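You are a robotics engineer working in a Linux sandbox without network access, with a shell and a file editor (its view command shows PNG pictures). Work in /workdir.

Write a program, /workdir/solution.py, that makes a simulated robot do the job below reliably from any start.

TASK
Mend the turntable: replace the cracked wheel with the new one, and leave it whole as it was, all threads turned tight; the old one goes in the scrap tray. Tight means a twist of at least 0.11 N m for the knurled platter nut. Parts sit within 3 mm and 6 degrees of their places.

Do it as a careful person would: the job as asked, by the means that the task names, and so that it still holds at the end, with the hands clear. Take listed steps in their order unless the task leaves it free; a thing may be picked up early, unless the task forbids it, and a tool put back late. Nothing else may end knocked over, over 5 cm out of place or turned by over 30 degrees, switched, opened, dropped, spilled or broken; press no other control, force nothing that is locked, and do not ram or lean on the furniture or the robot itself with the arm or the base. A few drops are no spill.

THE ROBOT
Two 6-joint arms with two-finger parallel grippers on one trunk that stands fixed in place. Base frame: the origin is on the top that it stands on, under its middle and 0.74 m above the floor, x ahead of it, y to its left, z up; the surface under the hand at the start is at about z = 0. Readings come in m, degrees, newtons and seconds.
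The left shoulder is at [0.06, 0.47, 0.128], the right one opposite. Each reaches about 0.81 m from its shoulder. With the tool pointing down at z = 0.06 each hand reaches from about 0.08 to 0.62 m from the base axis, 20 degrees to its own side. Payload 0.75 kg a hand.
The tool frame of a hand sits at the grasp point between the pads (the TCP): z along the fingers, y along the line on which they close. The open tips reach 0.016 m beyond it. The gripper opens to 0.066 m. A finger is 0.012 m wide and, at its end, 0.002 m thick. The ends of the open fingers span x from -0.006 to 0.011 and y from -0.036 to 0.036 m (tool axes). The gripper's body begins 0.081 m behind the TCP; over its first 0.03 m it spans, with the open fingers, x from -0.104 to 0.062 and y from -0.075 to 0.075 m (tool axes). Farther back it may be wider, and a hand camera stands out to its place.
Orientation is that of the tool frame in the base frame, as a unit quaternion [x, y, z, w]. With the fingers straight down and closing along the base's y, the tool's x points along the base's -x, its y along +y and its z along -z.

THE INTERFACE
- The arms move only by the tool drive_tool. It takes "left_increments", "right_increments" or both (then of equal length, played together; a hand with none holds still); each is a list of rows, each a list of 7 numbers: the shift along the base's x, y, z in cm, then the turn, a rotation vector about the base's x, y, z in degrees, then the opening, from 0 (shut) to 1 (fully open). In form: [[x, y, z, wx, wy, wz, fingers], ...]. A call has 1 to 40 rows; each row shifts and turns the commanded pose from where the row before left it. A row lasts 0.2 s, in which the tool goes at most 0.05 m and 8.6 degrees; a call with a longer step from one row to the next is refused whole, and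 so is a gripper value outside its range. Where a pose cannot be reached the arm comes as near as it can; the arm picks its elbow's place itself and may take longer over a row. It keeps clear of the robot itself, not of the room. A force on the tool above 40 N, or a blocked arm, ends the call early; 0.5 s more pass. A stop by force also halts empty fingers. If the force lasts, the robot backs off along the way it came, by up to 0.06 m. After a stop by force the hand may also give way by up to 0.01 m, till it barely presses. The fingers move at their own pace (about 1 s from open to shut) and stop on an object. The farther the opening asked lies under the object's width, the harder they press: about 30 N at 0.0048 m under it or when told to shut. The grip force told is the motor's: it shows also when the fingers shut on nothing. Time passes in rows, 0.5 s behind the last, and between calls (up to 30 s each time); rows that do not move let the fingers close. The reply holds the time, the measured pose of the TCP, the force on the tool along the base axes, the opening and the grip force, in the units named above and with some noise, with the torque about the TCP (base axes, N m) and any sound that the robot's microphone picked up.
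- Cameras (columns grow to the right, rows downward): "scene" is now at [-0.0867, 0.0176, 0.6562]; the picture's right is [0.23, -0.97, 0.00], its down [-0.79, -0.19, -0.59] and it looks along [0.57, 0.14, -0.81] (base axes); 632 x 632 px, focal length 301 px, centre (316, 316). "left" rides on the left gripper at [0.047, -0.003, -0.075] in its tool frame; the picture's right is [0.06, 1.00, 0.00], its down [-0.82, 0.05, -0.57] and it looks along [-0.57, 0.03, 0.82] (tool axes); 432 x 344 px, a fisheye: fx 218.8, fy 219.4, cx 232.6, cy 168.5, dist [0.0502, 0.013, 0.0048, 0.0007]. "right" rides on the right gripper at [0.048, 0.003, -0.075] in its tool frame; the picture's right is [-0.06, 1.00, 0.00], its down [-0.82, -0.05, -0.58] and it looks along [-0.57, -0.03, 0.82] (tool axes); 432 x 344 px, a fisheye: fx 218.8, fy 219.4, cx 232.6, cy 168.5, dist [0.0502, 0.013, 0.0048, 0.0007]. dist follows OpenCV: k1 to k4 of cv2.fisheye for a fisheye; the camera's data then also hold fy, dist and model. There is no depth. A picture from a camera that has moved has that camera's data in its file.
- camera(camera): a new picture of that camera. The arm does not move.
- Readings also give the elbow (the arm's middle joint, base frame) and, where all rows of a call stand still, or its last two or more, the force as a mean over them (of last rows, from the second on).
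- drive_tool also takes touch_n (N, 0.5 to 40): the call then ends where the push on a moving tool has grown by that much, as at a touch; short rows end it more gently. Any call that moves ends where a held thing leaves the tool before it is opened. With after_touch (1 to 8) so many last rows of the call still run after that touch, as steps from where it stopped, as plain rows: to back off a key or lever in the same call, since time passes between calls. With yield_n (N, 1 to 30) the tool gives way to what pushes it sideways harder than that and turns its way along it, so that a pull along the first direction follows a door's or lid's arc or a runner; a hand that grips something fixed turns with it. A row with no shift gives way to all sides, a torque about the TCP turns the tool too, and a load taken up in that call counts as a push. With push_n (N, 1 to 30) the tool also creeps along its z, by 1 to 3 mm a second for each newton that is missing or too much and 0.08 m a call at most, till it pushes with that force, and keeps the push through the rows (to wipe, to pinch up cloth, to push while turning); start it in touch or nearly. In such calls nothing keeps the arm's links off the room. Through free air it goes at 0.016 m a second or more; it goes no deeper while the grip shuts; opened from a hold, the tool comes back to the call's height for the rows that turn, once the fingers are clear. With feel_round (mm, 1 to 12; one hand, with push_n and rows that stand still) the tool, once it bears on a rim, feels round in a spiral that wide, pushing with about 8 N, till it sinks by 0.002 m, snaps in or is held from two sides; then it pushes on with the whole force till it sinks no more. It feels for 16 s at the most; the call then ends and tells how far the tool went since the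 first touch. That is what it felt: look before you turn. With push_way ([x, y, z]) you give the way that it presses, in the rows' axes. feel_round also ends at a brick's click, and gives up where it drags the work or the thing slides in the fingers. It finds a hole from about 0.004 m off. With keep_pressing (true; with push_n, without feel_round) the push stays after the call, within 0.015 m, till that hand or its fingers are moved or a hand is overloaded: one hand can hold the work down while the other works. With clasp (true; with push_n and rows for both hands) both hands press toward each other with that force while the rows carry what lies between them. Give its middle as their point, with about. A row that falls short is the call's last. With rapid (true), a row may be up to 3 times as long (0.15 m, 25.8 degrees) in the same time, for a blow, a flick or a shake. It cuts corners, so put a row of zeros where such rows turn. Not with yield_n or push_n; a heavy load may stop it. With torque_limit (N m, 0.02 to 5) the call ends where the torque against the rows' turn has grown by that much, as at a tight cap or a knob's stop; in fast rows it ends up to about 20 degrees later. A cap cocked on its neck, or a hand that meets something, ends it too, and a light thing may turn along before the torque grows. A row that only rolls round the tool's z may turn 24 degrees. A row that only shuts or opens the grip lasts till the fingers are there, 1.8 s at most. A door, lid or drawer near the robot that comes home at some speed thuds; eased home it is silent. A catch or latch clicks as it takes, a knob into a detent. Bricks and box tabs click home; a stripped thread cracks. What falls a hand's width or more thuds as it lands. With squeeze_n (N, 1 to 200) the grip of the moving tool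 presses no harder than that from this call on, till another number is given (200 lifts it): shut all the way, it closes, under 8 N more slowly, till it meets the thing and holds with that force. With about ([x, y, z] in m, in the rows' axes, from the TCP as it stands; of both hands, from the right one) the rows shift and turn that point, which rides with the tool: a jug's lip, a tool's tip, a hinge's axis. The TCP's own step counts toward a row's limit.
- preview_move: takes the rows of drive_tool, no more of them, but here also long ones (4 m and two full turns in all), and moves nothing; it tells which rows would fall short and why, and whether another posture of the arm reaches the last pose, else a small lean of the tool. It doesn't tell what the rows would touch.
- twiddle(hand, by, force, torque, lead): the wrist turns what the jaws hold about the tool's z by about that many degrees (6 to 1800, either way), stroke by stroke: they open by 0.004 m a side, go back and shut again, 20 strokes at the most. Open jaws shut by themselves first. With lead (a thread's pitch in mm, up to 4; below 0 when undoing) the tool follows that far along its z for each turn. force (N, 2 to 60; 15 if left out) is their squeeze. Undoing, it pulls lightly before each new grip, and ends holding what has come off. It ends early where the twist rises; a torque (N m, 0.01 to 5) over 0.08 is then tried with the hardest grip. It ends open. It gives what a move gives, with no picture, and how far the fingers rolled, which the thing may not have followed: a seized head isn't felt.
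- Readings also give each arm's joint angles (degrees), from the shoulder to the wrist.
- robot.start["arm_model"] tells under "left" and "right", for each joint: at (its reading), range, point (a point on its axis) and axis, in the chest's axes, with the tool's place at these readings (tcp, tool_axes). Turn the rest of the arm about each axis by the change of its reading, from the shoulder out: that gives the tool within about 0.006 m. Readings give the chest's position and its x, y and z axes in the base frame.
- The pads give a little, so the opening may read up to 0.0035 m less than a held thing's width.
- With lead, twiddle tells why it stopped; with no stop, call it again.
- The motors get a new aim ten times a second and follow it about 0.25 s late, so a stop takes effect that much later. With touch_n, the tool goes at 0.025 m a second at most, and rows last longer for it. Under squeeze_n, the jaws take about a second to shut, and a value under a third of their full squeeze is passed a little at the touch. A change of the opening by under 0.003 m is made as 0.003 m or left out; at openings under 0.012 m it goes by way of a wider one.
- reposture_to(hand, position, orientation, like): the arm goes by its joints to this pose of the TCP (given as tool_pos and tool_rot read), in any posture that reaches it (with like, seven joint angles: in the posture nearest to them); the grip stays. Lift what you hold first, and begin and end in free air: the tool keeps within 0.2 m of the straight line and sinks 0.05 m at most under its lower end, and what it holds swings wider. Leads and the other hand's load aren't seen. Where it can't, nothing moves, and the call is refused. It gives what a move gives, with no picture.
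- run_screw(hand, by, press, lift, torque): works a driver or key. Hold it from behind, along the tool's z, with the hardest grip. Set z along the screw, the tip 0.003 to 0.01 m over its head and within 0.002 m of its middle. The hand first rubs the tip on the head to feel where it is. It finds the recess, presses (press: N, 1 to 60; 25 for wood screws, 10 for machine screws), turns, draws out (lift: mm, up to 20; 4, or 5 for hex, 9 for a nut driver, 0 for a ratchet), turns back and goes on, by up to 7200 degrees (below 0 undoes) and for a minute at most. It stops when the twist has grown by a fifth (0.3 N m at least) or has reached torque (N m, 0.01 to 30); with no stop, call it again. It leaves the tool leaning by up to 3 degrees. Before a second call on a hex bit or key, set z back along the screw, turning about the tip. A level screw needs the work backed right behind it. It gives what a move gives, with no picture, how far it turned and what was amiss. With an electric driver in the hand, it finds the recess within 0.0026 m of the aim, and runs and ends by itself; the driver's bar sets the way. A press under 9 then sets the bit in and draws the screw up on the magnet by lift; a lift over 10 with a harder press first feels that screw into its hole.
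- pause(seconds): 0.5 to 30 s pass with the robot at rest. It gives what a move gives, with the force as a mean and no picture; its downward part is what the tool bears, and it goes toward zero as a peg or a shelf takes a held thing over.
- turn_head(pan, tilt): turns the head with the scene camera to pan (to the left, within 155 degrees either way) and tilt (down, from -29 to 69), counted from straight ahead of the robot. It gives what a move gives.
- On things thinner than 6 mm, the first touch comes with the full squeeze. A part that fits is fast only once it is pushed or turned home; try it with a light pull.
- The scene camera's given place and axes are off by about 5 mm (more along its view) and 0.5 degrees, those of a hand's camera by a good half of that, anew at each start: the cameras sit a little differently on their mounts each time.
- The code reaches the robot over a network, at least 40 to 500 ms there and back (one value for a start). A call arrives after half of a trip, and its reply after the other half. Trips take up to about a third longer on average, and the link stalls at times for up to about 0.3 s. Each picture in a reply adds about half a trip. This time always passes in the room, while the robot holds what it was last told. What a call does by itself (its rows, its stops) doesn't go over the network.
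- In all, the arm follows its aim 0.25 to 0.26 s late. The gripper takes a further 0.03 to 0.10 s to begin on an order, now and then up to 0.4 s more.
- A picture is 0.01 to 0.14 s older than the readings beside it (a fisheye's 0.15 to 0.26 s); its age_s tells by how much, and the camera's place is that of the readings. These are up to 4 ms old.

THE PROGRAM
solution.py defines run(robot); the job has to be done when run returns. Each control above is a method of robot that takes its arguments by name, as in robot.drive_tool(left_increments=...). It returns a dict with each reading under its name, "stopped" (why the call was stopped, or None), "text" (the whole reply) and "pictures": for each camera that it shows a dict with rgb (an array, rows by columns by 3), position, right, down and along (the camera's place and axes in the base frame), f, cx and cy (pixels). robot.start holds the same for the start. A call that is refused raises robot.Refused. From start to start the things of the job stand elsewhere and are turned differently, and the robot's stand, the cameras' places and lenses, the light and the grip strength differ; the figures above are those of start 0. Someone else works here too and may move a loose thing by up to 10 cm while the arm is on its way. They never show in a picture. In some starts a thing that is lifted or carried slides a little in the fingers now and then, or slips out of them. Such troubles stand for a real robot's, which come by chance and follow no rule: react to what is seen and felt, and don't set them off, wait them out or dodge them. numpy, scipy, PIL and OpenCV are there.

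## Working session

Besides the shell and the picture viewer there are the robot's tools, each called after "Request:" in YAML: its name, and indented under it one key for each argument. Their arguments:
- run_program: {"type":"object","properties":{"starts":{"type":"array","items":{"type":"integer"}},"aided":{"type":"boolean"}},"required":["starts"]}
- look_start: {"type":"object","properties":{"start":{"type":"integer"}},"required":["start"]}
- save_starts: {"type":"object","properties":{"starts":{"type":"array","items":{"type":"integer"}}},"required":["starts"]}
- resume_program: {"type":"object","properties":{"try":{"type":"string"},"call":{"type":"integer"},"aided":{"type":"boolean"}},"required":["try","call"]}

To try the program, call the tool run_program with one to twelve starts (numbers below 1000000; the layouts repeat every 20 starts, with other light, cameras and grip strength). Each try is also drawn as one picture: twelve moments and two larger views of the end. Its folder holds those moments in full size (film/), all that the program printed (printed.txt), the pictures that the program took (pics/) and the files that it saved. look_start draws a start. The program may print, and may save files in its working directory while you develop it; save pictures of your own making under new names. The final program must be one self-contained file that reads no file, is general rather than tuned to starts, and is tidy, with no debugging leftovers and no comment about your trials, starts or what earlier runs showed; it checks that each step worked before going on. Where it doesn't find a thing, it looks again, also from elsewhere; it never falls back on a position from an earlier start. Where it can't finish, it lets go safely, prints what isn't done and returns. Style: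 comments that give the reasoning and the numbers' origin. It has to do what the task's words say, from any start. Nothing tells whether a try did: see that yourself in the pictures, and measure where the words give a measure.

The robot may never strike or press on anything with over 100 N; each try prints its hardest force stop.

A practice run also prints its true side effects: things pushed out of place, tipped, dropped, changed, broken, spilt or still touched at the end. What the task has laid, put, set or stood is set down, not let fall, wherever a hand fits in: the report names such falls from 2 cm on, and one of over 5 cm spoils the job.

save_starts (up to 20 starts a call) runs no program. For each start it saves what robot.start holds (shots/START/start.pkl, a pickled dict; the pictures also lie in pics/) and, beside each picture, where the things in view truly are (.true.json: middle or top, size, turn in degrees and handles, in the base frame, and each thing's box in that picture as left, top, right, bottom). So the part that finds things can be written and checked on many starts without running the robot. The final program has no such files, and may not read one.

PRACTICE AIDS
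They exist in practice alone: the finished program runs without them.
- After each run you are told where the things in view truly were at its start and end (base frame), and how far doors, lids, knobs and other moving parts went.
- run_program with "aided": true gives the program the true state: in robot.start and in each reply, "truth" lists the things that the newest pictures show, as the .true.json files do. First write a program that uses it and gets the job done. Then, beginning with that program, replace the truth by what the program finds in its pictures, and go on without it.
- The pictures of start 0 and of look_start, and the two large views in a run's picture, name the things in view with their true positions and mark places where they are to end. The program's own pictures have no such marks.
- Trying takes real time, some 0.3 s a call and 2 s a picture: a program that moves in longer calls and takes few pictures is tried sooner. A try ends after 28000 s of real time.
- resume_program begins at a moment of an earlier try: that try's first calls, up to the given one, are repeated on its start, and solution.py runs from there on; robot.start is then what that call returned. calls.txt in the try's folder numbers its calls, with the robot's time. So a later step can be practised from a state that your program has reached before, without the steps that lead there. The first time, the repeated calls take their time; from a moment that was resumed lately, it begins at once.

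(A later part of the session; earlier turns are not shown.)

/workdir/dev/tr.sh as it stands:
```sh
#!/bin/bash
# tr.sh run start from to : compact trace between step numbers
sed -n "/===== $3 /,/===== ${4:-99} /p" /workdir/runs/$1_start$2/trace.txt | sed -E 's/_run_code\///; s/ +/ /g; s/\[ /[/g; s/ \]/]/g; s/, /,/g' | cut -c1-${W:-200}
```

```bash
cd /workdir && for s in 4 11; do echo "## $s"; grep -B12 "TROUBLE the right" runs/015_start$s/trace.txt | sed -E 's/ +/ /g' | cut -c1-220; done; for s in 4 11 6; do echo "## $s"; grep -B8 -E "TROUBLE the (nut|platter)" runs/015_start$s/trace.txt | sed -E 's/ +/ /g' | cut -c1-200; done
```

```text
## 4
 fit 100 0.85 moved [-0.07 0.05 -1.74] [-1.16 -0.9 -0. ]
 part cracked wheel [230.84 2.58 0. ] in tool [ 0.88 2.6 50.55] dz -1.4
 159 305.5 R take/reach_round/creep n=6 p=[231.7 4.3 23.4] F=[0.2, -0.1, 2.6] Tz=-0.04 w=55.9 q6=30.2 
 creep miss [ 0.67 -0.44 0.04]
 160 cam right take/reach_round/see_part
 fit 100 0.85 moved [ 0.14 -0.66 0.14] [-1.96 -1.72 -0. ]
 part cracked wheel [233.04 1.43 0. ] in tool [ 1. -2.99 22.45] dz -1.0
 161 307.3 R take/reach_round/creep n=2 p=[232.5 3. 19.4] F=[-1.4, -3.8, 6.2] Tz=-0.06 w=55.9 q6=30.2 
 162 308.5 R take/reach_round/creep n=2 p=[232.4 3.1 19.5] F=[-1.4, -3.6, 8.1] Tz=-0.05 w=55.9 q6=30.2 
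 163 309.7 R take/reach_round/creep n=2 p=[232.7 3.3 19.8] F=[-1.9, -0.4, 11.6] Tz=0.11 w=55.6 q6=29.2 
 164 311.0 R take/reach_round/creep n=2 p=[232.6 3.4 19.8] F=[-2.3, -2.8, 11.7] Tz=0.09 w=55.9 q6=29.2 
 165 312.2 R take/reach_round/creep n=2 p=[232.6 3.4 19.9] F=[-3.1, -3.0, 12.6] Tz=0.08 w=55.9 q6=29.2 
TROUBLE the right hand has met something on its way down ['scrap_wheel', 'fetch', 'take', 'reach_round', 'creep']
## 11
 167 cam right take/reach_round/see_part
 fit 118 1.0 moved [-0.54 0.39 1.17] [-0.61 -1.39 0. ]
 part new wheel [ 329.41 -139.67 0. ] in tool [ 1.97 -2.16 36.65] dz -0.8
 168 296.3 R take/reach_round/creep n=4 p=[ 329.9 -137.3 22.7] F=[0.4, 1.1, 3.6] Tz=-0.04 w=55.9 q6=10.3 
 169 297.4 R take/reach_round/creep n=2 p=[ 331. -139. 21.4] F=[1.5, 2.0, 3.2] Tz=-0.07 w=55.9 q6=10.4 
 creep miss [-0.08 0.64 1.36]
 170 cam right take/reach_round/see_part
 fit 117 0.99 moved [-0.05 -0.09 -0.5 ] [-0.85 -1.64 0. ]
 part new wheel [ 331.26 -139.82 0. ] in tool [ 0.4 -0.46 20.29] dz -1.1
 171 298.8 R take/reach_round/creep n=2 p=[ 332.8 -139.9 19.4] F=[0.1, -0.4, 2.7] Tz=0.0 w=55.9 q6=10.6 
 172 299.8 R take/reach_round/creep n=2 p=[ 332.6 -139.8 19.2] F=[-3.3, -5.1, 5.3] Tz=0.05 w=55.9 q6=10.7 
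 173 300.9 R take/reach_round/creep n=2 p=[ 332.8 -139.2 19.6] F=[1.0, -1.6, 13.6] Tz=0.2 w=55.9 q6=9.5 
TROUBLE the right hand has met something on its way down ['fit_wheel', 'fetch', 'take', 'reach_round', 'creep']
## 4
 fit 27 0.73 moved [-0.39 -0.59 1.34] [-0.06 0.01 -0. ]
 part nut [298.81 460.44 0. ] in tool [ 2.02 -1.2 56.66] dz 1.5
 313 589.1 L take/reach_round/creep n=7 p=[307.8 457.5 24.8] F=[0.2, -0.8, 3.1] Tz=0.04 w=40.0 q6=-51.5 
 314 590.3 L take/reach_round/creep n=2 p=[307.2 457.4 23.7] F=[0.8, -0.8, 3.1] Tz=0.0 w=40.0 q6=-51.5 
 creep miss [-0.27 0.1 -0.38]
 315 cam left take/reach_round/see_part
 fit 20 0.54 moved [-0.34 0.07 0.73] [-0.11 0.04 0. ]
 part nut
TROUBLE the nut is not where it was ['start_nut', 'fetch', 'take', 'reach_round', 'see']
## 11
 TRUTH platter (0.384, 0.119, 0.084) -87.0 0
 fit 27 0.73 moved [-0.32 -0.29 1.14] [ 0.27 -0.46 0. ]
 part nut [349.4 294.84 0. ] in tool [ 0.65 0.19 58.44] dz 0.2
 338 562.7 L take/reach_round/creep n=7 p=[350. 290.9 25.5] F=[1.3, -0.5, 2.5] Tz=0.05 w=39.5 q6=-26.0 
 creep miss [-0.21 0.81 0.7 ]
 339 cam left take/reach_round/see_part
 fit 18 0.49 moved [-0.11 -0.14 1.11] [ 0.04 -0.08 0. ]
 part nut
TROUBLE the nut is not where it was ['start_nut', 'fetch', 'take', 'reach_round', 'see']
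--
 356 cam left take/reach_round/see_part
 fit 24 0.65 moved [-0.11 -0.07 0.12] [ 0.04 -0.24 0. ]
 part nut [349.51 294.56 0. ] in tool [ 1.14 1.59 57.28] dz 1.9
 357 589.6 L take/reach_round/creep n=7 p=[348.9 291.3 24.9] F=[1.3, -1.0, 3.9] Tz=0.02 w=39.5 q6=-26.0 
 creep miss [ 0.96 0.17 -0.44]
 358 cam left take/reach_round/see_part
 fit 20 0.54 moved [-0.37 -0.08 0.3 ] [ 0.05 -0.17 0. ]
 part nut
TROUBLE the nut is not where it was ['start_nut', 'fetch', 'take', 'reach_round', 'see']
--
 375 cam left take/reach_round/see_part
 fit 26 0.7 moved [-0.31 0.49 -2.45] [ 0.08 -0.37 0. ]
 part nut [349.47 294.8 0. ] in tool [ 1.96 0.55 55.64] dz 1.4
 376 616.4 L take/reach_round/creep n=7 p=[349.2 291.8 24.7] F=[0.9, -0.4, 3.9] Tz=0.02 w=39.5 q6=-25.8 
 creep miss [ 0.66 -0.05 0.24]
 377 cam left take/reach_round/see_part
 fit 20 0.54 moved [-0.16 0.1 0.49] [ 0.18 -0.28 -0. ]
 part nut
TROUBLE the nut is not where it was ['start_nut', 'fetch', 'take', 'reach_round', 'see']
## 6
 278 462.5 L travel/arrive/creep n=2 p=[333. 466.3 86.4] F=[0.9, -0.3, 2.9] Tz=0.03 w=54.0 q6=4.2 
 creep miss [-0.27 -0.27 -0.97]
 279 cam left take/reach_round/see_part
 fit 10 0.08 moved [ 5.98 7.33 -0.91] [-0.14 0.77 -0. ]
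 fit 1 0.01 moved [1.66 6.21 1.47] [ 0.02 -0.05 -0. ]
 fit 1 0.01 moved [-0.07 0.17 0.1 ] [-0. -0. -0.]
 fit 2 0.02 moved [-4.56 -0.69 0.7 ] [ 0.08 -0.02 -0. ]
 part platter
TROUBLE the platter is not where it was ['fit_platter', 'fetch', 'take', 'reach_round', 'see']
```

```bash
cd /workdir && W=220 dev/tr.sh 015 7 3 4 | head -90
```

```text
===== 3 remove_cap call 99
 100 163.9 L remove_cap/reach_round/open n=1 p=[370.4 506. 76.] F=[3.5,0.6,-2.5] Tz=-0.02 w=30.3 q6=-0.2 
 101 172.6 L reach_round/travel/arrive n=40 p=[112.1 274.6 143.3] F=[1.1,-4.1,2.3] Tz=-0.04 w=30.3 q6=-90.7 
 102 174.0 L reach_round/travel/arrive n=4 p=[111.3 277.8 124.1] F=[-0.2,-0.8,2.0] Tz=0.04 w=30.3 q6=-90.9 
 103 175.0 L travel/arrive/creep n=2 p=[110.6 277.6 123.3] F=[-0.2,-0.6,1.9] Tz=0.02 w=30.3 q6=-90.9 
 104 176.2 L travel/arrive/creep n=2 p=[108.6 278.9 121.4] F=[-0.1,1.0,2.5] Tz=0.01 w=30.3 q6=-90.9 
 105 177.2 L travel/arrive/creep n=2 p=[108.4 278.5 120.9] F=[0.9,-0.2,1.7] Tz=0.03 w=30.3 q6=-90.9 
 106 178.3 L travel/arrive/creep n=2 p=[109.4 278.1 120.3] F=[-1.1,1.4,1.0] Tz=0.03 w=30.3 q6=-91.0 
 creep miss [0.27 0.04 1.78]
 107 cam left reach_round/see_part/see_case
 TRUTH platter (0.367,0.511,0.022) -2.0 0
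 TRUTH wheel cap (0.12,0.279,0.074) -73.0 0
 TRUTH cracked wheel (0.12,0.279,0.065) -73.0 0
 fit 186 0.79 moved [2.54 1.63 0.45] [0.08 -0.87 0.38]
 fit 186 0.79 moved [2.57 1.67 0.46] [0.06 -0.88 0.39]
 case [180.32 235.37] -72.2 tool in case [-64.91 -47.78 119.62] tilt [0.23 0.25] offs [-0. -0.03 -0.01 -3.81 -0.4 0.51] shift [-6.68 1.96 -0.51]
 part cap [116.04 281.67 69.] in tool [0.47 1. 50.63] dz -0.5
 108 180.3 L remove_cap/reach_round/creep n=6 p=[110.4 275.6 93.9] F=[0.2,-0.8,3.8] Tz=0.01 w=30.3 q6=-90.9 
 109 181.3 L remove_cap/reach_round/creep n=2 p=[109.5 276.8 92.1] F=[0.8,0.1,3.6] Tz=-0.02 w=30.3 q6=-90.8 
 creep miss [-0.44 0.07 -0.01]
 110 cam left reach_round/see_part/see_case
 fit 134 0.65 moved [0.71 0.26 0.14] [-0.2 -0.46 0.41]
 fit 136 0.66 moved [0.74 0.32 0.18] [-0.24 -0.47 0.41]
 case [180.32 235.37] -72.2 tool in case [-63.3 -48.69 91.66] tilt [0.4 0.47] offs [-0. -0.04 -0.01 -3.73 -0.58 0.66] shift [-6.54 2.43 -0.35]
 part cap [116.04 281.67 69.] in tool [1.39 -0.58 22.67] dz -0.4
 111 182.5 L remove_cap/reach_round/creep n=2 p=[108.5 276.6 87.4] F=[1.2,0.3,3.8] Tz=-0.02 w=30.3 q6=-90.8 
 creep miss [0.56 0.52 0.57]
 112 183.8 L remove_cap/grip/open n=1 p=[107.8 277.2 87.1] F=[0.2,0.6,3.8] Tz=-0.02 w=12.9 q6=-90.6 {'squeeze_n': 200} 
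 113 185.2 L remove_cap/pull/strain n=4 p=[107.8 277.1 87.2] F=[-1.8,1.3,-5.0] Tz=0.02 w=12.9 q6=-90.8 
 114 186.6 L remove_cap/pull/strain n=4 p=[107.8 277.1 87.2] F=[0.6,0.3,-12.5] Tz=0.0 w=12.9 q6=-90.8 
 115 188.0 L remove_cap/pull/strain n=4 p=[107.8 277.1 87.3] F=[0.4,-0.8,-16.3] Tz=0.02 w=12.9 q6=-90.8 
 116 189.2 L remove_cap/pull/relax n=3 p=[107.8 277.1 87.3] F=[1.2,-3.3,-8.6] Tz=-0.02 w=12.9 q6=-91.0 
 pull False at [112.9 281.08 86.78] goal [112.9 281.08 86.78]
 117 190.4 L remove_cap/let_go/relax n=3 p=[107.8 277.1 87.3] F=[1.8,-3.7,-8.7] Tz=0.03 w=12.9 q6=-91.0 
 118 191.6 L remove_cap/let_go/open n=1 p=[107.8 277.1 87.3] F=[0.5,-2.2,-1.2] Tz=-0.02 w=29.9 q6=-91.0 
 119 193.4 L let_go/rise/go n=6 p=[104.7 277.2 111.9] F=[1.3,-1.4,-3.3] Tz=-0.01 w=29.9 q6=-89.9 
 120 194.2 L remove_cap/let_go/anchor n=0 p=[104.7 277.2 111.9] F=[0.0,-0.7,-4.0] Tz=0.01 w=29.9 q6=-89.9 
 121 202.3 L pull_cap_braced/withdraw/go n=37 p=[315.3 457. 225.9] F=[-4.0,0.4,-4.2] Tz=-0.04 w=29.9 q6=-0.5 
 122 209.1 R pull_cap_braced/travel/arrive n=31 p=[163.1 106.4 183.1] F=[-0.6,-5.2,0.0] Tz=-0.01 w=66.0 q6=0.1 
 123 211.3 R pull_cap_braced/travel/arrive n=8 p=[160.8 105.9 198.] F=[0.4,0.5,3.0] Tz=-0.01 w=66.0 q6=-0.2 
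 124 212.6 R travel/arrive/creep n=3 p=[158.2 107.5 187.9] F=[-1.7,-6.8,-0.6] Tz=0.03 w=66.0 q6=-0.1 
 creep miss [0.24 -0.28 2.1]
 125 cam right remove_cap/pull_cap_braced/see_case
 fit 49 0.13 moved [-1.31 0.62 -5.99] [-2.84 1.8 -1.57]
 fit 91 0.24 moved [-16.79 5.4 -19.33] [0.2 1.55 -1.37]
TROUBLE the turntable is not where it was ['remove_cap','pull_cap_braced','see_case']
 126 214.0 L _run_module_as_main/recover/relax n=3 p=[315.1 456.5 226.] F=[-0.7,-0.6,-1.8] Tz=-0.05 w=29.9 q6=-0.3 
 127 215.0 L _run_module_as_main/recover/open n=1 p=[316.1 456.6 225.9] F=[0.8,-0.2,0.0] Tz=0.02 w=45.9 q6=-0.4 
 128 216.2 R _run_module_as_main/recover/relax n=3 p=[158.2 107.7 191.9] F=[-2.5,-10.9,-5.1] Tz=-0.04 w=66.0 q6=-0.1 
 129 217.0 R _run_module_as_main/recover/open n=1 p=[158.2 107.7 192.] F=[-1.2,-10.9,-4.3] Tz=0.05 w=66.0 q6=-0.1 
 130 222.6 R recover/withdraw/go n=25 p=[309.2 -472. 232.] F=[-4.0,0.2,-3.6] Tz=0.0 w=66.0 q6=-0.3 
 131 223.4 R _run_module_as_main/recover/anchor n=0 p=[309.7 -472.4 233.1] F=[-2.9,-0.2,-3.3] Tz=0.01 w=66.0 q6=-0.1 
 132 224.3 L _run_module_as_main/recover/anchor n=0 p=[315.9 456.7 225.9] F=[1.1,0.5,-2.1] Tz=0.03 w=45.9 q6=-0.4 
 133 cam scene _run_module_as_main/recover/overview
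 fit 138 0.55 moved [-0.98 -2.17 1.46] [0. -0. 0.27]
 134 226.3 L remove_cap/reach_round/open n=1 p=[315.9 456.8 225.9] F=[-0.4,0.2,-3.1] Tz=0.03 w=29.9 q6=-0.4 
 135 234.3 L reach_round/travel/arrive n=37 p=[108.3 276.6 127.1] F=[0.2,-0.9,3.3] Tz=0.01 w=29.9 q6=-90.8 
 136 235.4 L travel/arrive/creep n=2 p=[107.9 276.3 122.7] F=[0.3,0.1,3.1] Tz=-0.04 w=29.9 q6=-90.7 
 creep miss [0.58 0.57 -0.12]
 137 cam left reach_round/see_part/see_case
 fit 185 0.78 moved [2.24 0.38 0.45] [0.1 -0.86 0.32]
 fit 185 0.78 moved [2.2 0.21 0.41] [0.17 -0.86 0.27]
 case [180.41 235.42] -72.3 tool in case [-64.22 -49.23 122.2] tilt [0.41 0.05] offs [-0. -0.05 -0. -3.77 -0.92 0.8] shift [-6.72 4.52 -0.31]
 part cap [116.14 281.75 69.] in tool [2.09 0.13 53.21] dz -0.3
 138 237.6 L remove_cap/reach_round/creep n=7 p=[109.5 275.7 92.9] F=[-0.9,-0.1,3.4] Tz=0.0 w=29.9 q6=-91.0 
 creep miss [-0.76 0.24 -0.89]
 139 cam left reach_round/see_part/see_case
 fit 139 0.67 moved [-0.88 -0.15 -0.46] [-0.09 0.02 0.06]
 fit 141 0.68 moved [-0.89 -0.11 -0.43] [-0.12 0.03 0.05]
 case [180.41 235.42] -72.3 tool in case [-62.33 -48.9 92.18] tilt [-0.19 -0.06] offs [-0. -0.04 0.01 -3.74 -0.92 0.81] shift [-6.75 3.51 -0.46]
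 part cap [116.14 281.75 69.] in tool [1.81 -1.3 23.18] dz -0.5
 140 238.9 L remove_cap/reach_round/creep n=2 p=[109.2 277. 88.1] F=[-0.5,0.1,3.3] Tz=-0.01 w=29.9 q6=-91.0 
 creep miss [-0.21 -0. 0.1]
 141 240.1 L remove_cap/grip/open n=1 p=[109. 277.1 86.7] F=[0.8,-0.8,5.7] Tz=0.0 w=12.9 q6=-91.0 {'squeeze_n': 200} 
 142 241.6 L remove_cap/pull/strain n=4 p=[109. 277.2 86.7] F=[1.3,0.5,-6.5] Tz=0.04 w=12.9 q6=-90.6 
 143 243.0 L remove_cap/pull/strain n=4 p=[109.1 277.2 86.7] F=[1.0,1.5,-12.9] Tz=0.06 w=12.9 q6=-90.5 
 HEARD 'pop'
 144 244.4 L remove_cap/pull/strain n=4 p=[109.1 277.1 87.5] F=[-2.8,10.2,3.3] Tz=0.04 w=12.9 q6=-90.5 ['heard: pop']
 145 245.8 L remove_cap/pull/strain n=4 p=[109.7 275.6 93.3] F=[0.6,1.1,-4.2] Tz=0.03 w=12.9 q6=-90.4 
 146 247.2 L remove_cap/pull/go n=4 p=[108.2 276. 99.] F=[-0.3,-1.1,-4.3] Tz=-0.01 w=12.9 q6=-90.6 
 pull True at [113.68 280.28 98.2] goal [113.68 280.28 98.2]
 147 cam left remove_cap/park/fetch
 TRUTH wheel cap (0.119,0.277,0.086) -71.0 0
 TRUTH cracked wheel (0.12,0.278,0.065) -73.0 0
 fit 18 0.95 moved [0.02 0.08 0.11] [0.02 -0.01 -0.]
 held True cap [1.88 0.03 17.05] tilt [0.01 -0.06] off seat [0.63 -1.03 12.14]
 free_spot cap [230. 300. 58.]
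 148 255.7 L set_down/travel/arrive n=38 p=[228.9 288.2 87.1] F=[-0.1,0.2,3.2] Tz=0.02 w=12.9 q6=-10.8 
 149 256.7 L travel/arrive/creep n=2 p=[227.8 289.3 85.2] F=[1.2,-0.8,2.2] Tz=0.02 w=12.9 q6=-11.1 
 creep miss [-0.12 -0.42 0.52]
```

```bash
cd /workdir && W=250 dev/tr.sh 015 14 6 7 | tail -n +18 | head -90
```

```text
 291 495.9 L take/grip/open n=1 p=[285.9 201.8 75.7] F=[0.7,-1.8,3.4] Tz=0.0 w=13.1 q6=2.2 {'squeeze_n': 200} 
 292 497.3 L take/rise/go n=4 p=[285. 201.9 88.2] F=[-0.1,-0.7,-4.7] Tz=0.01 w=13.1 q6=2.3 
 293 cam left _run_module_as_main/fit_cap/fetch
 TRUTH wheel cap (0.288,0.208,0.076) 133.0 4
 fit 17 0.85 moved [0.07 0.77 -0.28] [-0.08 0.2 0.]
 held True cap [2.01 0.12 16.76] tilt [0.05 0.46] off seat [-18.68 102.29 2.06]
 294 506.1 L slide_on/travel/arrive n=40 p=[179.5 209.9 120.] F=[1.1,-1.3,2.0] Tz=0.02 w=13.1 q6=-127.6 
 295 507.3 L slide_on/travel/arrive n=3 p=[176.9 209.4 111.] F=[0.3,-0.4,3.0] Tz=0.02 w=13.1 q6=-127.4 
 296 508.4 L travel/arrive/creep n=2 p=[176.7 209.9 107.2] F=[0.8,-0.3,2.6] Tz=0.01 w=13.1 q6=-127.5 
 297 509.4 L travel/arrive/creep n=2 p=[174.1 208.6 106.5] F=[0.4,0.7,1.0] Tz=0.05 w=13.1 q6=-127.5 
 298 510.4 L travel/arrive/creep n=2 p=[174.6 208.9 106.2] F=[0.5,-0.3,1.6] Tz=0.06 w=13.1 q6=-127.1 
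 creep miss [0.46 0.63 0.76]
 299 cam left fit_cap/slide_on/see_case
 TRUTH wheel cap (0.186,0.213,0.094) -14.0 2
 fit 135 0.8 moved [1.52 -0.41 -0.85] [0.33 -0.54 0.08]
 fit 135 0.8 moved [1.53 -0.41 -0.85] [0.33 -0.54 0.08]
 case [220.34 145.32] -102.8 tool in case [-63.78 -49.84 105.3] tilt [-0.07 0.53] offs [0. 0.09 0.08 -2.48 1.17 -1.15] shift [6.23 2.22 0.1]
 300 511.8 L fit_cap/slide_on/creep n=3 p=[175.8 209.5 98.3] F=[0.6,-0.2,2.7] Tz=0.02 w=13.1 q6=-127.1 
 301 512.8 L fit_cap/slide_on/creep n=2 p=[175.8 209. 97.3] F=[0.5,0.6,1.5] Tz=0.03 w=13.1 q6=-127.1 
 creep miss [-0.57 -0.15 0.23]
 302 cam left fit_cap/slide_on/see_case
 TRUTH wheel cap (0.187,0.213,0.085) -14.0 1
 fit 119 0.74 moved [0.28 -0.35 0.03] [0.17 -0.49 0.09]
 fit 119 0.74 moved [0.29 -0.36 0.03] [0.18 -0.49 0.09]
 case [220.34 145.32] -102.8 tool in case [-63.61 -48.77 96.63] tilt [-0.56 0.62] offs [0. 0.09 0.07 -2.42 0.99 -1.12] shift [5.98 2.47 0.15]
 303 514.0 L fit_cap/slide_on/creep n=2 p=[175.1 207.3 94.4] F=[0.5,-0.4,2.8] Tz=-0.02 w=13.1 q6=-127.1 
 304 515.1 L fit_cap/slide_on/creep n=2 p=[175.3 209.7 91.8] F=[0.7,-1.7,2.7] Tz=-0.01 w=13.1 q6=-127.3 
 creep miss [0.1 -0.48 1.61]
 305 516.1 L fit_cap/slide_on/press n=2 p=[175.2 210.2 90.6] F=[2.4,-2.1,3.0] Tz=0.03 w=13.1 q6=-127.2 
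 306 517.0 L fit_cap/slide_on/press n=2 p=[175.3 209.9 88.] F=[-0.8,1.5,1.4] Tz=-0.01 w=13.1 q6=-127.2 
 307 518.0 L fit_cap/slide_on/press n=2 p=[175.3 210. 87.6] F=[-0.4,0.4,3.9] Tz=-0.02 w=13.1 q6=-127.2 
 308 519.0 L fit_cap/slide_on/press n=2 p=[175.5 209.7 87.3] F=[-1.0,0.7,10.9] Tz=-0.01 w=13.0 q6=-127.2 
 press True at [186.47 218.81 86.64] goal [186.48 218.32 83.21]
 309 535.8 L _run_module_as_main/fit_cap/feel n=2 p=[175.5 209.7 87.2] F=[-0.7,5.5,10.0] Tz=0.01 w=13.0 q6=-127.9 {'push_n': 26,'feel_round': 2.0} ['the left tool went since the first touch: [0.0,0.0001,-0.0002]']
 310 537.2 L _run_module_as_main/fit_cap/strain n=4 p=[175. 210.2 86.8] F=[-0.9,1.3,16.4] Tz=0.0 w=13.0 q6=-127.1 
 311 538.6 L _run_module_as_main/fit_cap/strain n=4 p=[175. 209.9 86.1] F=[1.6,-3.3,30.1] Tz=-0.06 w=13.0 q6=-127.3 
TROUBLE the cap does not snap on ['fit_cap']
 312 539.8 L _run_module_as_main/recover/relax n=3 p=[175. 209.9 86.3] F=[-1.4,4.2,-1.0] Tz=-0.06 w=13.0 q6=-126.5 
 313 541.0 R _run_module_as_main/recover/relax n=3 p=[307.3 -468.9 227.9] F=[3.4,-0.7,1.0] Tz=-0.01 w=56.2 q6=1.5 
 314 542.0 R _run_module_as_main/recover/open n=1 p=[307.4 -468.7 228.1] F=[3.4,1.3,0.6] Tz=0.0 w=65.9 q6=1.4 
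 315 542.8 R _run_module_as_main/recover/anchor n=0 p=[306.9 -468.5 228.7] F=[3.0,0.7,1.3] Tz=-0.03 w=65.9 q6=1.4 
 HEARD 'snap,thud'
 316 546.6 L recover/withdraw/go n=40 p=[190.5 241.2 188.2] F=[0.3,0.3,-0.8] Tz=-0.01 w=0.0 q6=-108.8 stopped in row 14 (left hand): the held thing left the tool; the commanded pose is now the measured one ['heard: snap,thud','stopped in row 14 (left
TROUBLE stopped in row 14 (left hand): the held thing left the tool; the commanded pose is now the measured one ['recover','withdraw','go','drive']
 317 547.8 L _run_module_as_main/recover/relax n=3 p=[190.5 241.2 188.2] F=[3.0,-6.1,2.7] Tz=0.07 w=0.0 q6=-109.0 
 318 548.8 L _run_module_as_main/recover/open n=1 p=[190.5 241.3 188.2] F=[2.8,-5.5,0.8] Tz=-0.04 w=16.0 q6=-109.0 
 319 550.0 R _run_module_as_main/recover/relax n=3 p=[306.3 -468.1 230.] F=[4.8,-0.4,2.3] Tz=0.02 w=65.9 q6=1.5 
 320 550.7 R _run_module_as_main/recover/open n=1 p=[306.3 -468.1 230.] F=[6.3,-0.1,2.2] Tz=0.03 w=65.9 q6=1.5 
 321 551.5 R _run_module_as_main/recover/anchor n=0 p=[305.8 -468.1 230.1] F=[4.9,0.0,2.7] Tz=-0.01 w=65.9 q6=1.5 
 322 560.2 L recover/withdraw/go n=40 p=[300.5 450.2 226.7] F=[-3.8,-0.9,-4.2] Tz=0.03 w=16.0 q6=4.5 
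 323 561.5 L recover/withdraw/go n=4 p=[306.7 460.3 228.4] F=[-4.4,-0.4,-2.8] Tz=0.03 w=16.0 q6=2.1 
 324 562.4 L _run_module_as_main/recover/anchor n=0 p=[307.4 460.3 225.9] F=[4.2,-0.8,4.0] Tz=0.01 w=16.0 q6=1.9 
 325 cam scene _run_module_as_main/recover/overview
 TRUTH turntable case (0.21,0.184,0.057) -106.0 0
 TRUTH new wheel (0.182,0.257,0.065) 6.0 0
 TRUTH wheel cap (0.182,0.257,0.074) -17.0 0
 fit 126 0.5 moved [-1.36 -3.26 2.2] [-0. -0. 0.48]
 326 cam scene fetch/locate/overview
 327 565.2 L locate/overlook/open n=1 p=[307.4 460.2 224.8] F=[5.2,-0.5,3.1] Tz=0.02 w=65.8 q6=1.7 
 328 568.2 L overlook/travel/arrive n=12 p=[232. 357.8 192.5] F=[0.6,0.2,3.2] Tz=-0.04 w=65.8 q6=2.4 
 329 569.2 L travel/arrive/creep n=2 p=[233.9 357.5 190.3] F=[1.3,0.0,2.8] Tz=-0.02 w=65.8 q6=2.4 
 creep miss [0.08 0.01 0.49]
 330 cam left fetch/locate/see_part
 fit 10 0.28 moved [-3.16 3.6 0.91] [0.01 -0.02 -0.]
 fit 10 0.28 moved [1.88 -2.53 -1.11] [-0.03 0.01 -0.]
 part cap
 331 570.2 L locate/overlook/open n=1 p=[233.9 357.5 190.3] F=[0.6,-0.4,2.7] Tz=0.0 w=65.8 q6=2.4 
 332 573.6 L overlook/travel/arrive n=14 p=[155. 289. 195.4] F=[0.7,-0.5,3.4] Tz=-0.02 w=65.8 q6=2.8 
 333 574.6 L travel/arrive/creep n=2 p=[155.5 287.7 190.] F=[1.0,-0.8,3.5] Tz=-0.02 w=65.8 q6=2.8 
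 creep miss [-0.36 0.74 0.76]
 334 cam left fetch/locate/see_part
 fit 10 0.28 moved [-7.9 -2.03 -1.9] [-0.07 0.06 -0.]
 fit 12 0.33 moved [0.67 -4.25 -2.63] [-0.05 -0.01 -0.]
 part cap
 335 575.6 L locate/overlook/open n=1 p=[155.5 287.7 190.] F=[1.1,0.8,3.1] Tz=-0.01 w=65.8 q6=2.8 
 336 579.6 L overlook/travel/arrive n=17 p=[129.2 82.7 193.8] F=[0.7,-0.3,4.1] Tz=-0.04 w=65.8 q6=1.9 
 337 580.6 L travel/arrive/creep n=2 p=[127.4 81.5 189.4] F=[-0.9,1.5,0.7] Tz=-0.01 w=65.8 q6=1.9 
 creep miss [0.7 -0.06 1.59]
 338 cam left fetch/locate/see_part
 part cap
 339 581.6 L locate/overlook/open n=1 p=[127.4 81.5 189.4] F=[-0.3,1.9,0.6] Tz=-0.01 w=65.8 q6=1.9 
 340 585.2 L overlook/travel/arrive n=15 p=[289.2 75.2 197.7] F=[-0.3,1.8,1.6] Tz=-0.01 w=65.8 q6=1.9 
 341 586.4 L travel/arrive/creep n=3 p=[287.6 74.3 192.5] F=[0.9,-1.2,3.7] Tz=0.01 w=65.8 q6=1.9 
 342 587.4 L travel/arrive/creep n=2 p=[287.1 74.3 190.4] F=[1.2,-0.7,2.8] Tz=0.01 w=65.8 q6=1.9 
 creep miss [0.48 -0.2 0.72]
 343 cam left fetch/locate/see_part
 part cap
 344 588.4 L locate/overlook/open n=1 p=[287.1 74.3 190.4] F=[-0.4,0.1,3.0] Tz=0.03 w=65.8 q6=1.9 
 345 592.8 L overlook/travel/arrive n=19 p=[141.8 283.2 195.4] F=[-0.1,-0.4,4.0] Tz=-0.06 w=65.8 q6=3.1 
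 346 593.8 L travel/arrive/creep n=2 p=[141.4 284.4 190.5] F=[-0.6,-0.1,3.5] Tz=0.0 w=65.8 q6=3.1 
```

```bash
cd /workdir && for s in 0 1 2 4 6 7 8 9 10 11 12 14; do echo "#### $s"; W=150 dev/tr.sh 015 $s 3 4 | grep -B1 -A1 "HEARD 'pop" | grep -v HEARD| sed -E 's/.*(F=\[[^]]*\]).*/\1/' | tr '\n' ' '; echo; W=330 dev/tr.sh 015 $s 6 7 | grep -E "press True|feel|HEARD|strain|held True" | sed -E "s/_run_module_as_main.//; s/\{.*\}//; s/Tz.*q6=\S+//; s/the commanded pose.*//; s/tilt.*//" | head -12; done; grep -H "force" runs/015_start7/trace.txt | head -3 | cut -c1-300
```

```text
#### 0
F=[-2.5,2.0,-16.0] F=[0.4,-0.1,-2.6] 
 held True cap [2.12 -0.08 16.54] 
 press True at [174.24 191.33 87.06] goal [173.97 191.51 83.12]
 308 581.9 L fit_cap/feel n=2 p=[178.6 195.7 88.6] F=[-0.1,1.1,9.9]   ['the left tool went since the first touch: [0.0,0.0,-0.0001]']
 309 583.5 L fit_cap/strain n=4 p=[178.5 195.8 88.5] F=[0.6,-0.6,14.0]  
 HEARD 'snap'
 310 585.2 L fit_cap/strain n=4 p=[178.4 196.2 87.2] F=[2.4,-2.4,21.2]  ['heard: snap']
#### 1
F=[-0.5,2.9,-9.2] F=[-0.8,5.6,-6.3] 
 held True cap [2.35 -0.05 17.63] 
 press True at [149.02 206. 87.02] goal [149.33 206.17 85.3]
 295 504.0 L fit_cap/feel n=2 p=[143.8 204. 87.7] F=[-2.8,3.5,11.4]   ['the left tool went since the first touch: [-0.0001,-0.0001,0.0]']
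 296 505.5 L fit_cap/strain n=4 p=[143.8 204.1 87.7] F=[-0.3,-0.6,15.5]  
 HEARD 'snap'
 297 506.9 L fit_cap/strain n=4 p=[143.8 204.3 86.2] F=[1.0,-3.4,22.9]  ['heard: snap']
#### 2
F=[0.5,0.1,-11.6] F=[-0.7,-0.6,-2.8] 
 held True cap [0.94 -0.14 18.3] 
 press True at [211.32 289.53 92.03] goal [210.8 289.68 91.12]
 HEARD 'snap'
 241 406.2 L fit_cap/feel n=2 p=[213.4 293. 87.8] F=[0.2,0.5,3.8]   stopped in row 2 (left hand): it sank and bears again,or is held from two sides; 
#### 4
F=[-0.6,1.2,-14.0] F=[-1.1,0.1,-4.7] 
 held True cap [2.03 -0. 17.67] 
 press True at [213.43 279.24 90.39] goal [213.12 279.72 88.56]
 HEARD 'snap'
 258 476.6 L fit_cap/feel n=2 p=[223.2 279.4 85.9] F=[-1.2,1.6,2.3]   stopped in row 2 (left hand): it sank and bears again,or is held from two sides; 
#### 6
F=[0.8,-1.6,-14.4] F=[1.4,-1.9,-3.5] 
 held True cap [2. 0. 16.] 
 press True at [254. 136.12 86.61] goal [253.4 136.18 82.3]
 HEARD 'snap'
 265 437.0 L fit_cap/feel n=2 p=[257.4 132.2 84.5] F=[-0.7,1.4,4.3]   stopped in row 2 (left hand): it sank and bears again,or is held from two sides; 
#### 7
F=[1.0,1.5,-12.9] F=[-2.8,10.2,3.3] 
 held True cap [2.88 0.04 17.52] 
 press True at [113.04 280.9 86.76] goal [113.14 280.64 85.76]
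 HEARD 'snap'
 298 481.7 L fit_cap/feel n=2 p=[107.4 277.4 85.3] F=[-1.4,1.4,4.7]   stopped in row 2 (left hand): the force on the tool passed its limit at 41 N (the readings are from after the stop); 
#### 8
F=[-0.8,2.1,-22.3] F=[1.1,-3.0,-1.3] 
 held True cap [2.21 -0.04 15.77] 
 press True at [287.3 128.05 86.35] goal [286.88 128.63 80.97]
 307 529.1 L fit_cap/feel n=2 p=[286.2 123.7 87.4] F=[-1.8,2.9,11.4]   ['the left tool went since the first touch: [0.0001,0.0,0.0]']
 308 530.6 L fit_cap/strain n=4 p=[286. 123.8 87.] F=[2.9,-4.2,20.2]  
 HEARD 'snap'
 309 532.0 L fit_cap/strain n=4 p=[285.8 124.1 85.5] F=[0.9,-0.5,30.9]  ['heard: snap']
#### 9
F=[-0.3,0.3,-14.5] F=[-2.2,0.7,-5.8] 
 held True cap [1.89 -0.05 19.06] 
 press True at [289.89 276.94 93.23] goal [289.71 276.76 91.62]
 HEARD 'snap'
 253 465.6 L fit_cap/feel n=2 p=[279.8 275.5 87.6] F=[-2.2,0.9,-1.0]   stopped in row 2 (left hand): it sank and bears again,or is held from two sides; 
#### 10
F=[2.6,-2.2,-12.0] F=[0.5,-1.0,-4.3] 
 held True cap [1.58 -0.02 18.03] 
 press True at [289.15 191.5 91.5] goal [288.6 192.18 90.03]
 HEARD 'snap'
 304 591.1 L fit_cap/feel n=2 p=[279.1 187.2 87.8] F=[1.3,-1.7,5.7]   stopped in row 2 (left hand): it sank and bears again,or is held from two sides; 
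#### 11
F=[0.2,1.6,-2.0] F=[-1.3,1.1,-4.1] 
 held True cap [1.55 -0.06 17.05] 
 press True at [334.52 153. 86.66] goal [334.61 152.83 82.99]
 HEARD 'snap'
 271 466.7 L fit_cap/feel n=2 p=[329.4 149.7 87.5] F=[-0.3,-0.6,4.3]   stopped in row 2 (left hand): it sank and bears again,or is held from two sides; 
#### 12
F=[-4.0,2.6,-6.9] F=[1.3,-0.3,-3.1] 
 held True cap [2.28 -0.23 18.33] 
 press True at [274.32 319.78 89.26] goal [273.43 319.97 86.85]
 HEARD 'snap'
 211 424.1 L fit_cap/feel n=2 p=[269.5 309.2 88.9] F=[0.4,-0.1,1.2]   stopped in row 2 (left hand): it sank and bears again,or is held from two sides; 
#### 14
F=[-2.0,4.0,-23.9] F=[0.6,-0.3,-3.1] 
 held True cap [2.01 0.12 16.76] 
 press True at [186.47 218.81 86.64] goal [186.48 218.32 83.21]
 309 535.8 L fit_cap/feel n=2 p=[175.5 209.7 87.2] F=[-0.7,5.5,10.0]   ['the left tool went since the first touch: [0.0,0.0001,-0.0002]']
 310 537.2 L fit_cap/strain n=4 p=[175. 210.2 86.8] F=[-0.9,1.3,16.4]  
 311 538.6 L fit_cap/strain n=4 p=[175. 209.9 86.1] F=[1.6,-3.3,30.1]  
 HEARD 'snap,thud'
runs/015_start7/trace.txt: 298  481.7 L _run_module_as_main/fit_cap/feel n=2 p=[107.4 277.4  85.3] F=[-1.4, 1.4, 4.7] Tz=-0.01 w=12.6 q6=-89.3 {'push_n': 26, 'feel_round': 2.0} stopped in row 2 (left hand): the force on the tool passed its limit at 41 N (the readings are from after the stop); the co
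```

```bash
cd /workdir && ls && wc -l src/*.py
```

```text
dev
pics
runs
shots
solution.py
src
src_v1
src_v2
start0
   82 src/a_head.py
  223 src/b_vision.py
  204 src/c_things.py
  384 src/d_arm.py
  124 src/e_bench.py
  493 src/f_job.py
  114 src/z_debug.py
 1624 total
```

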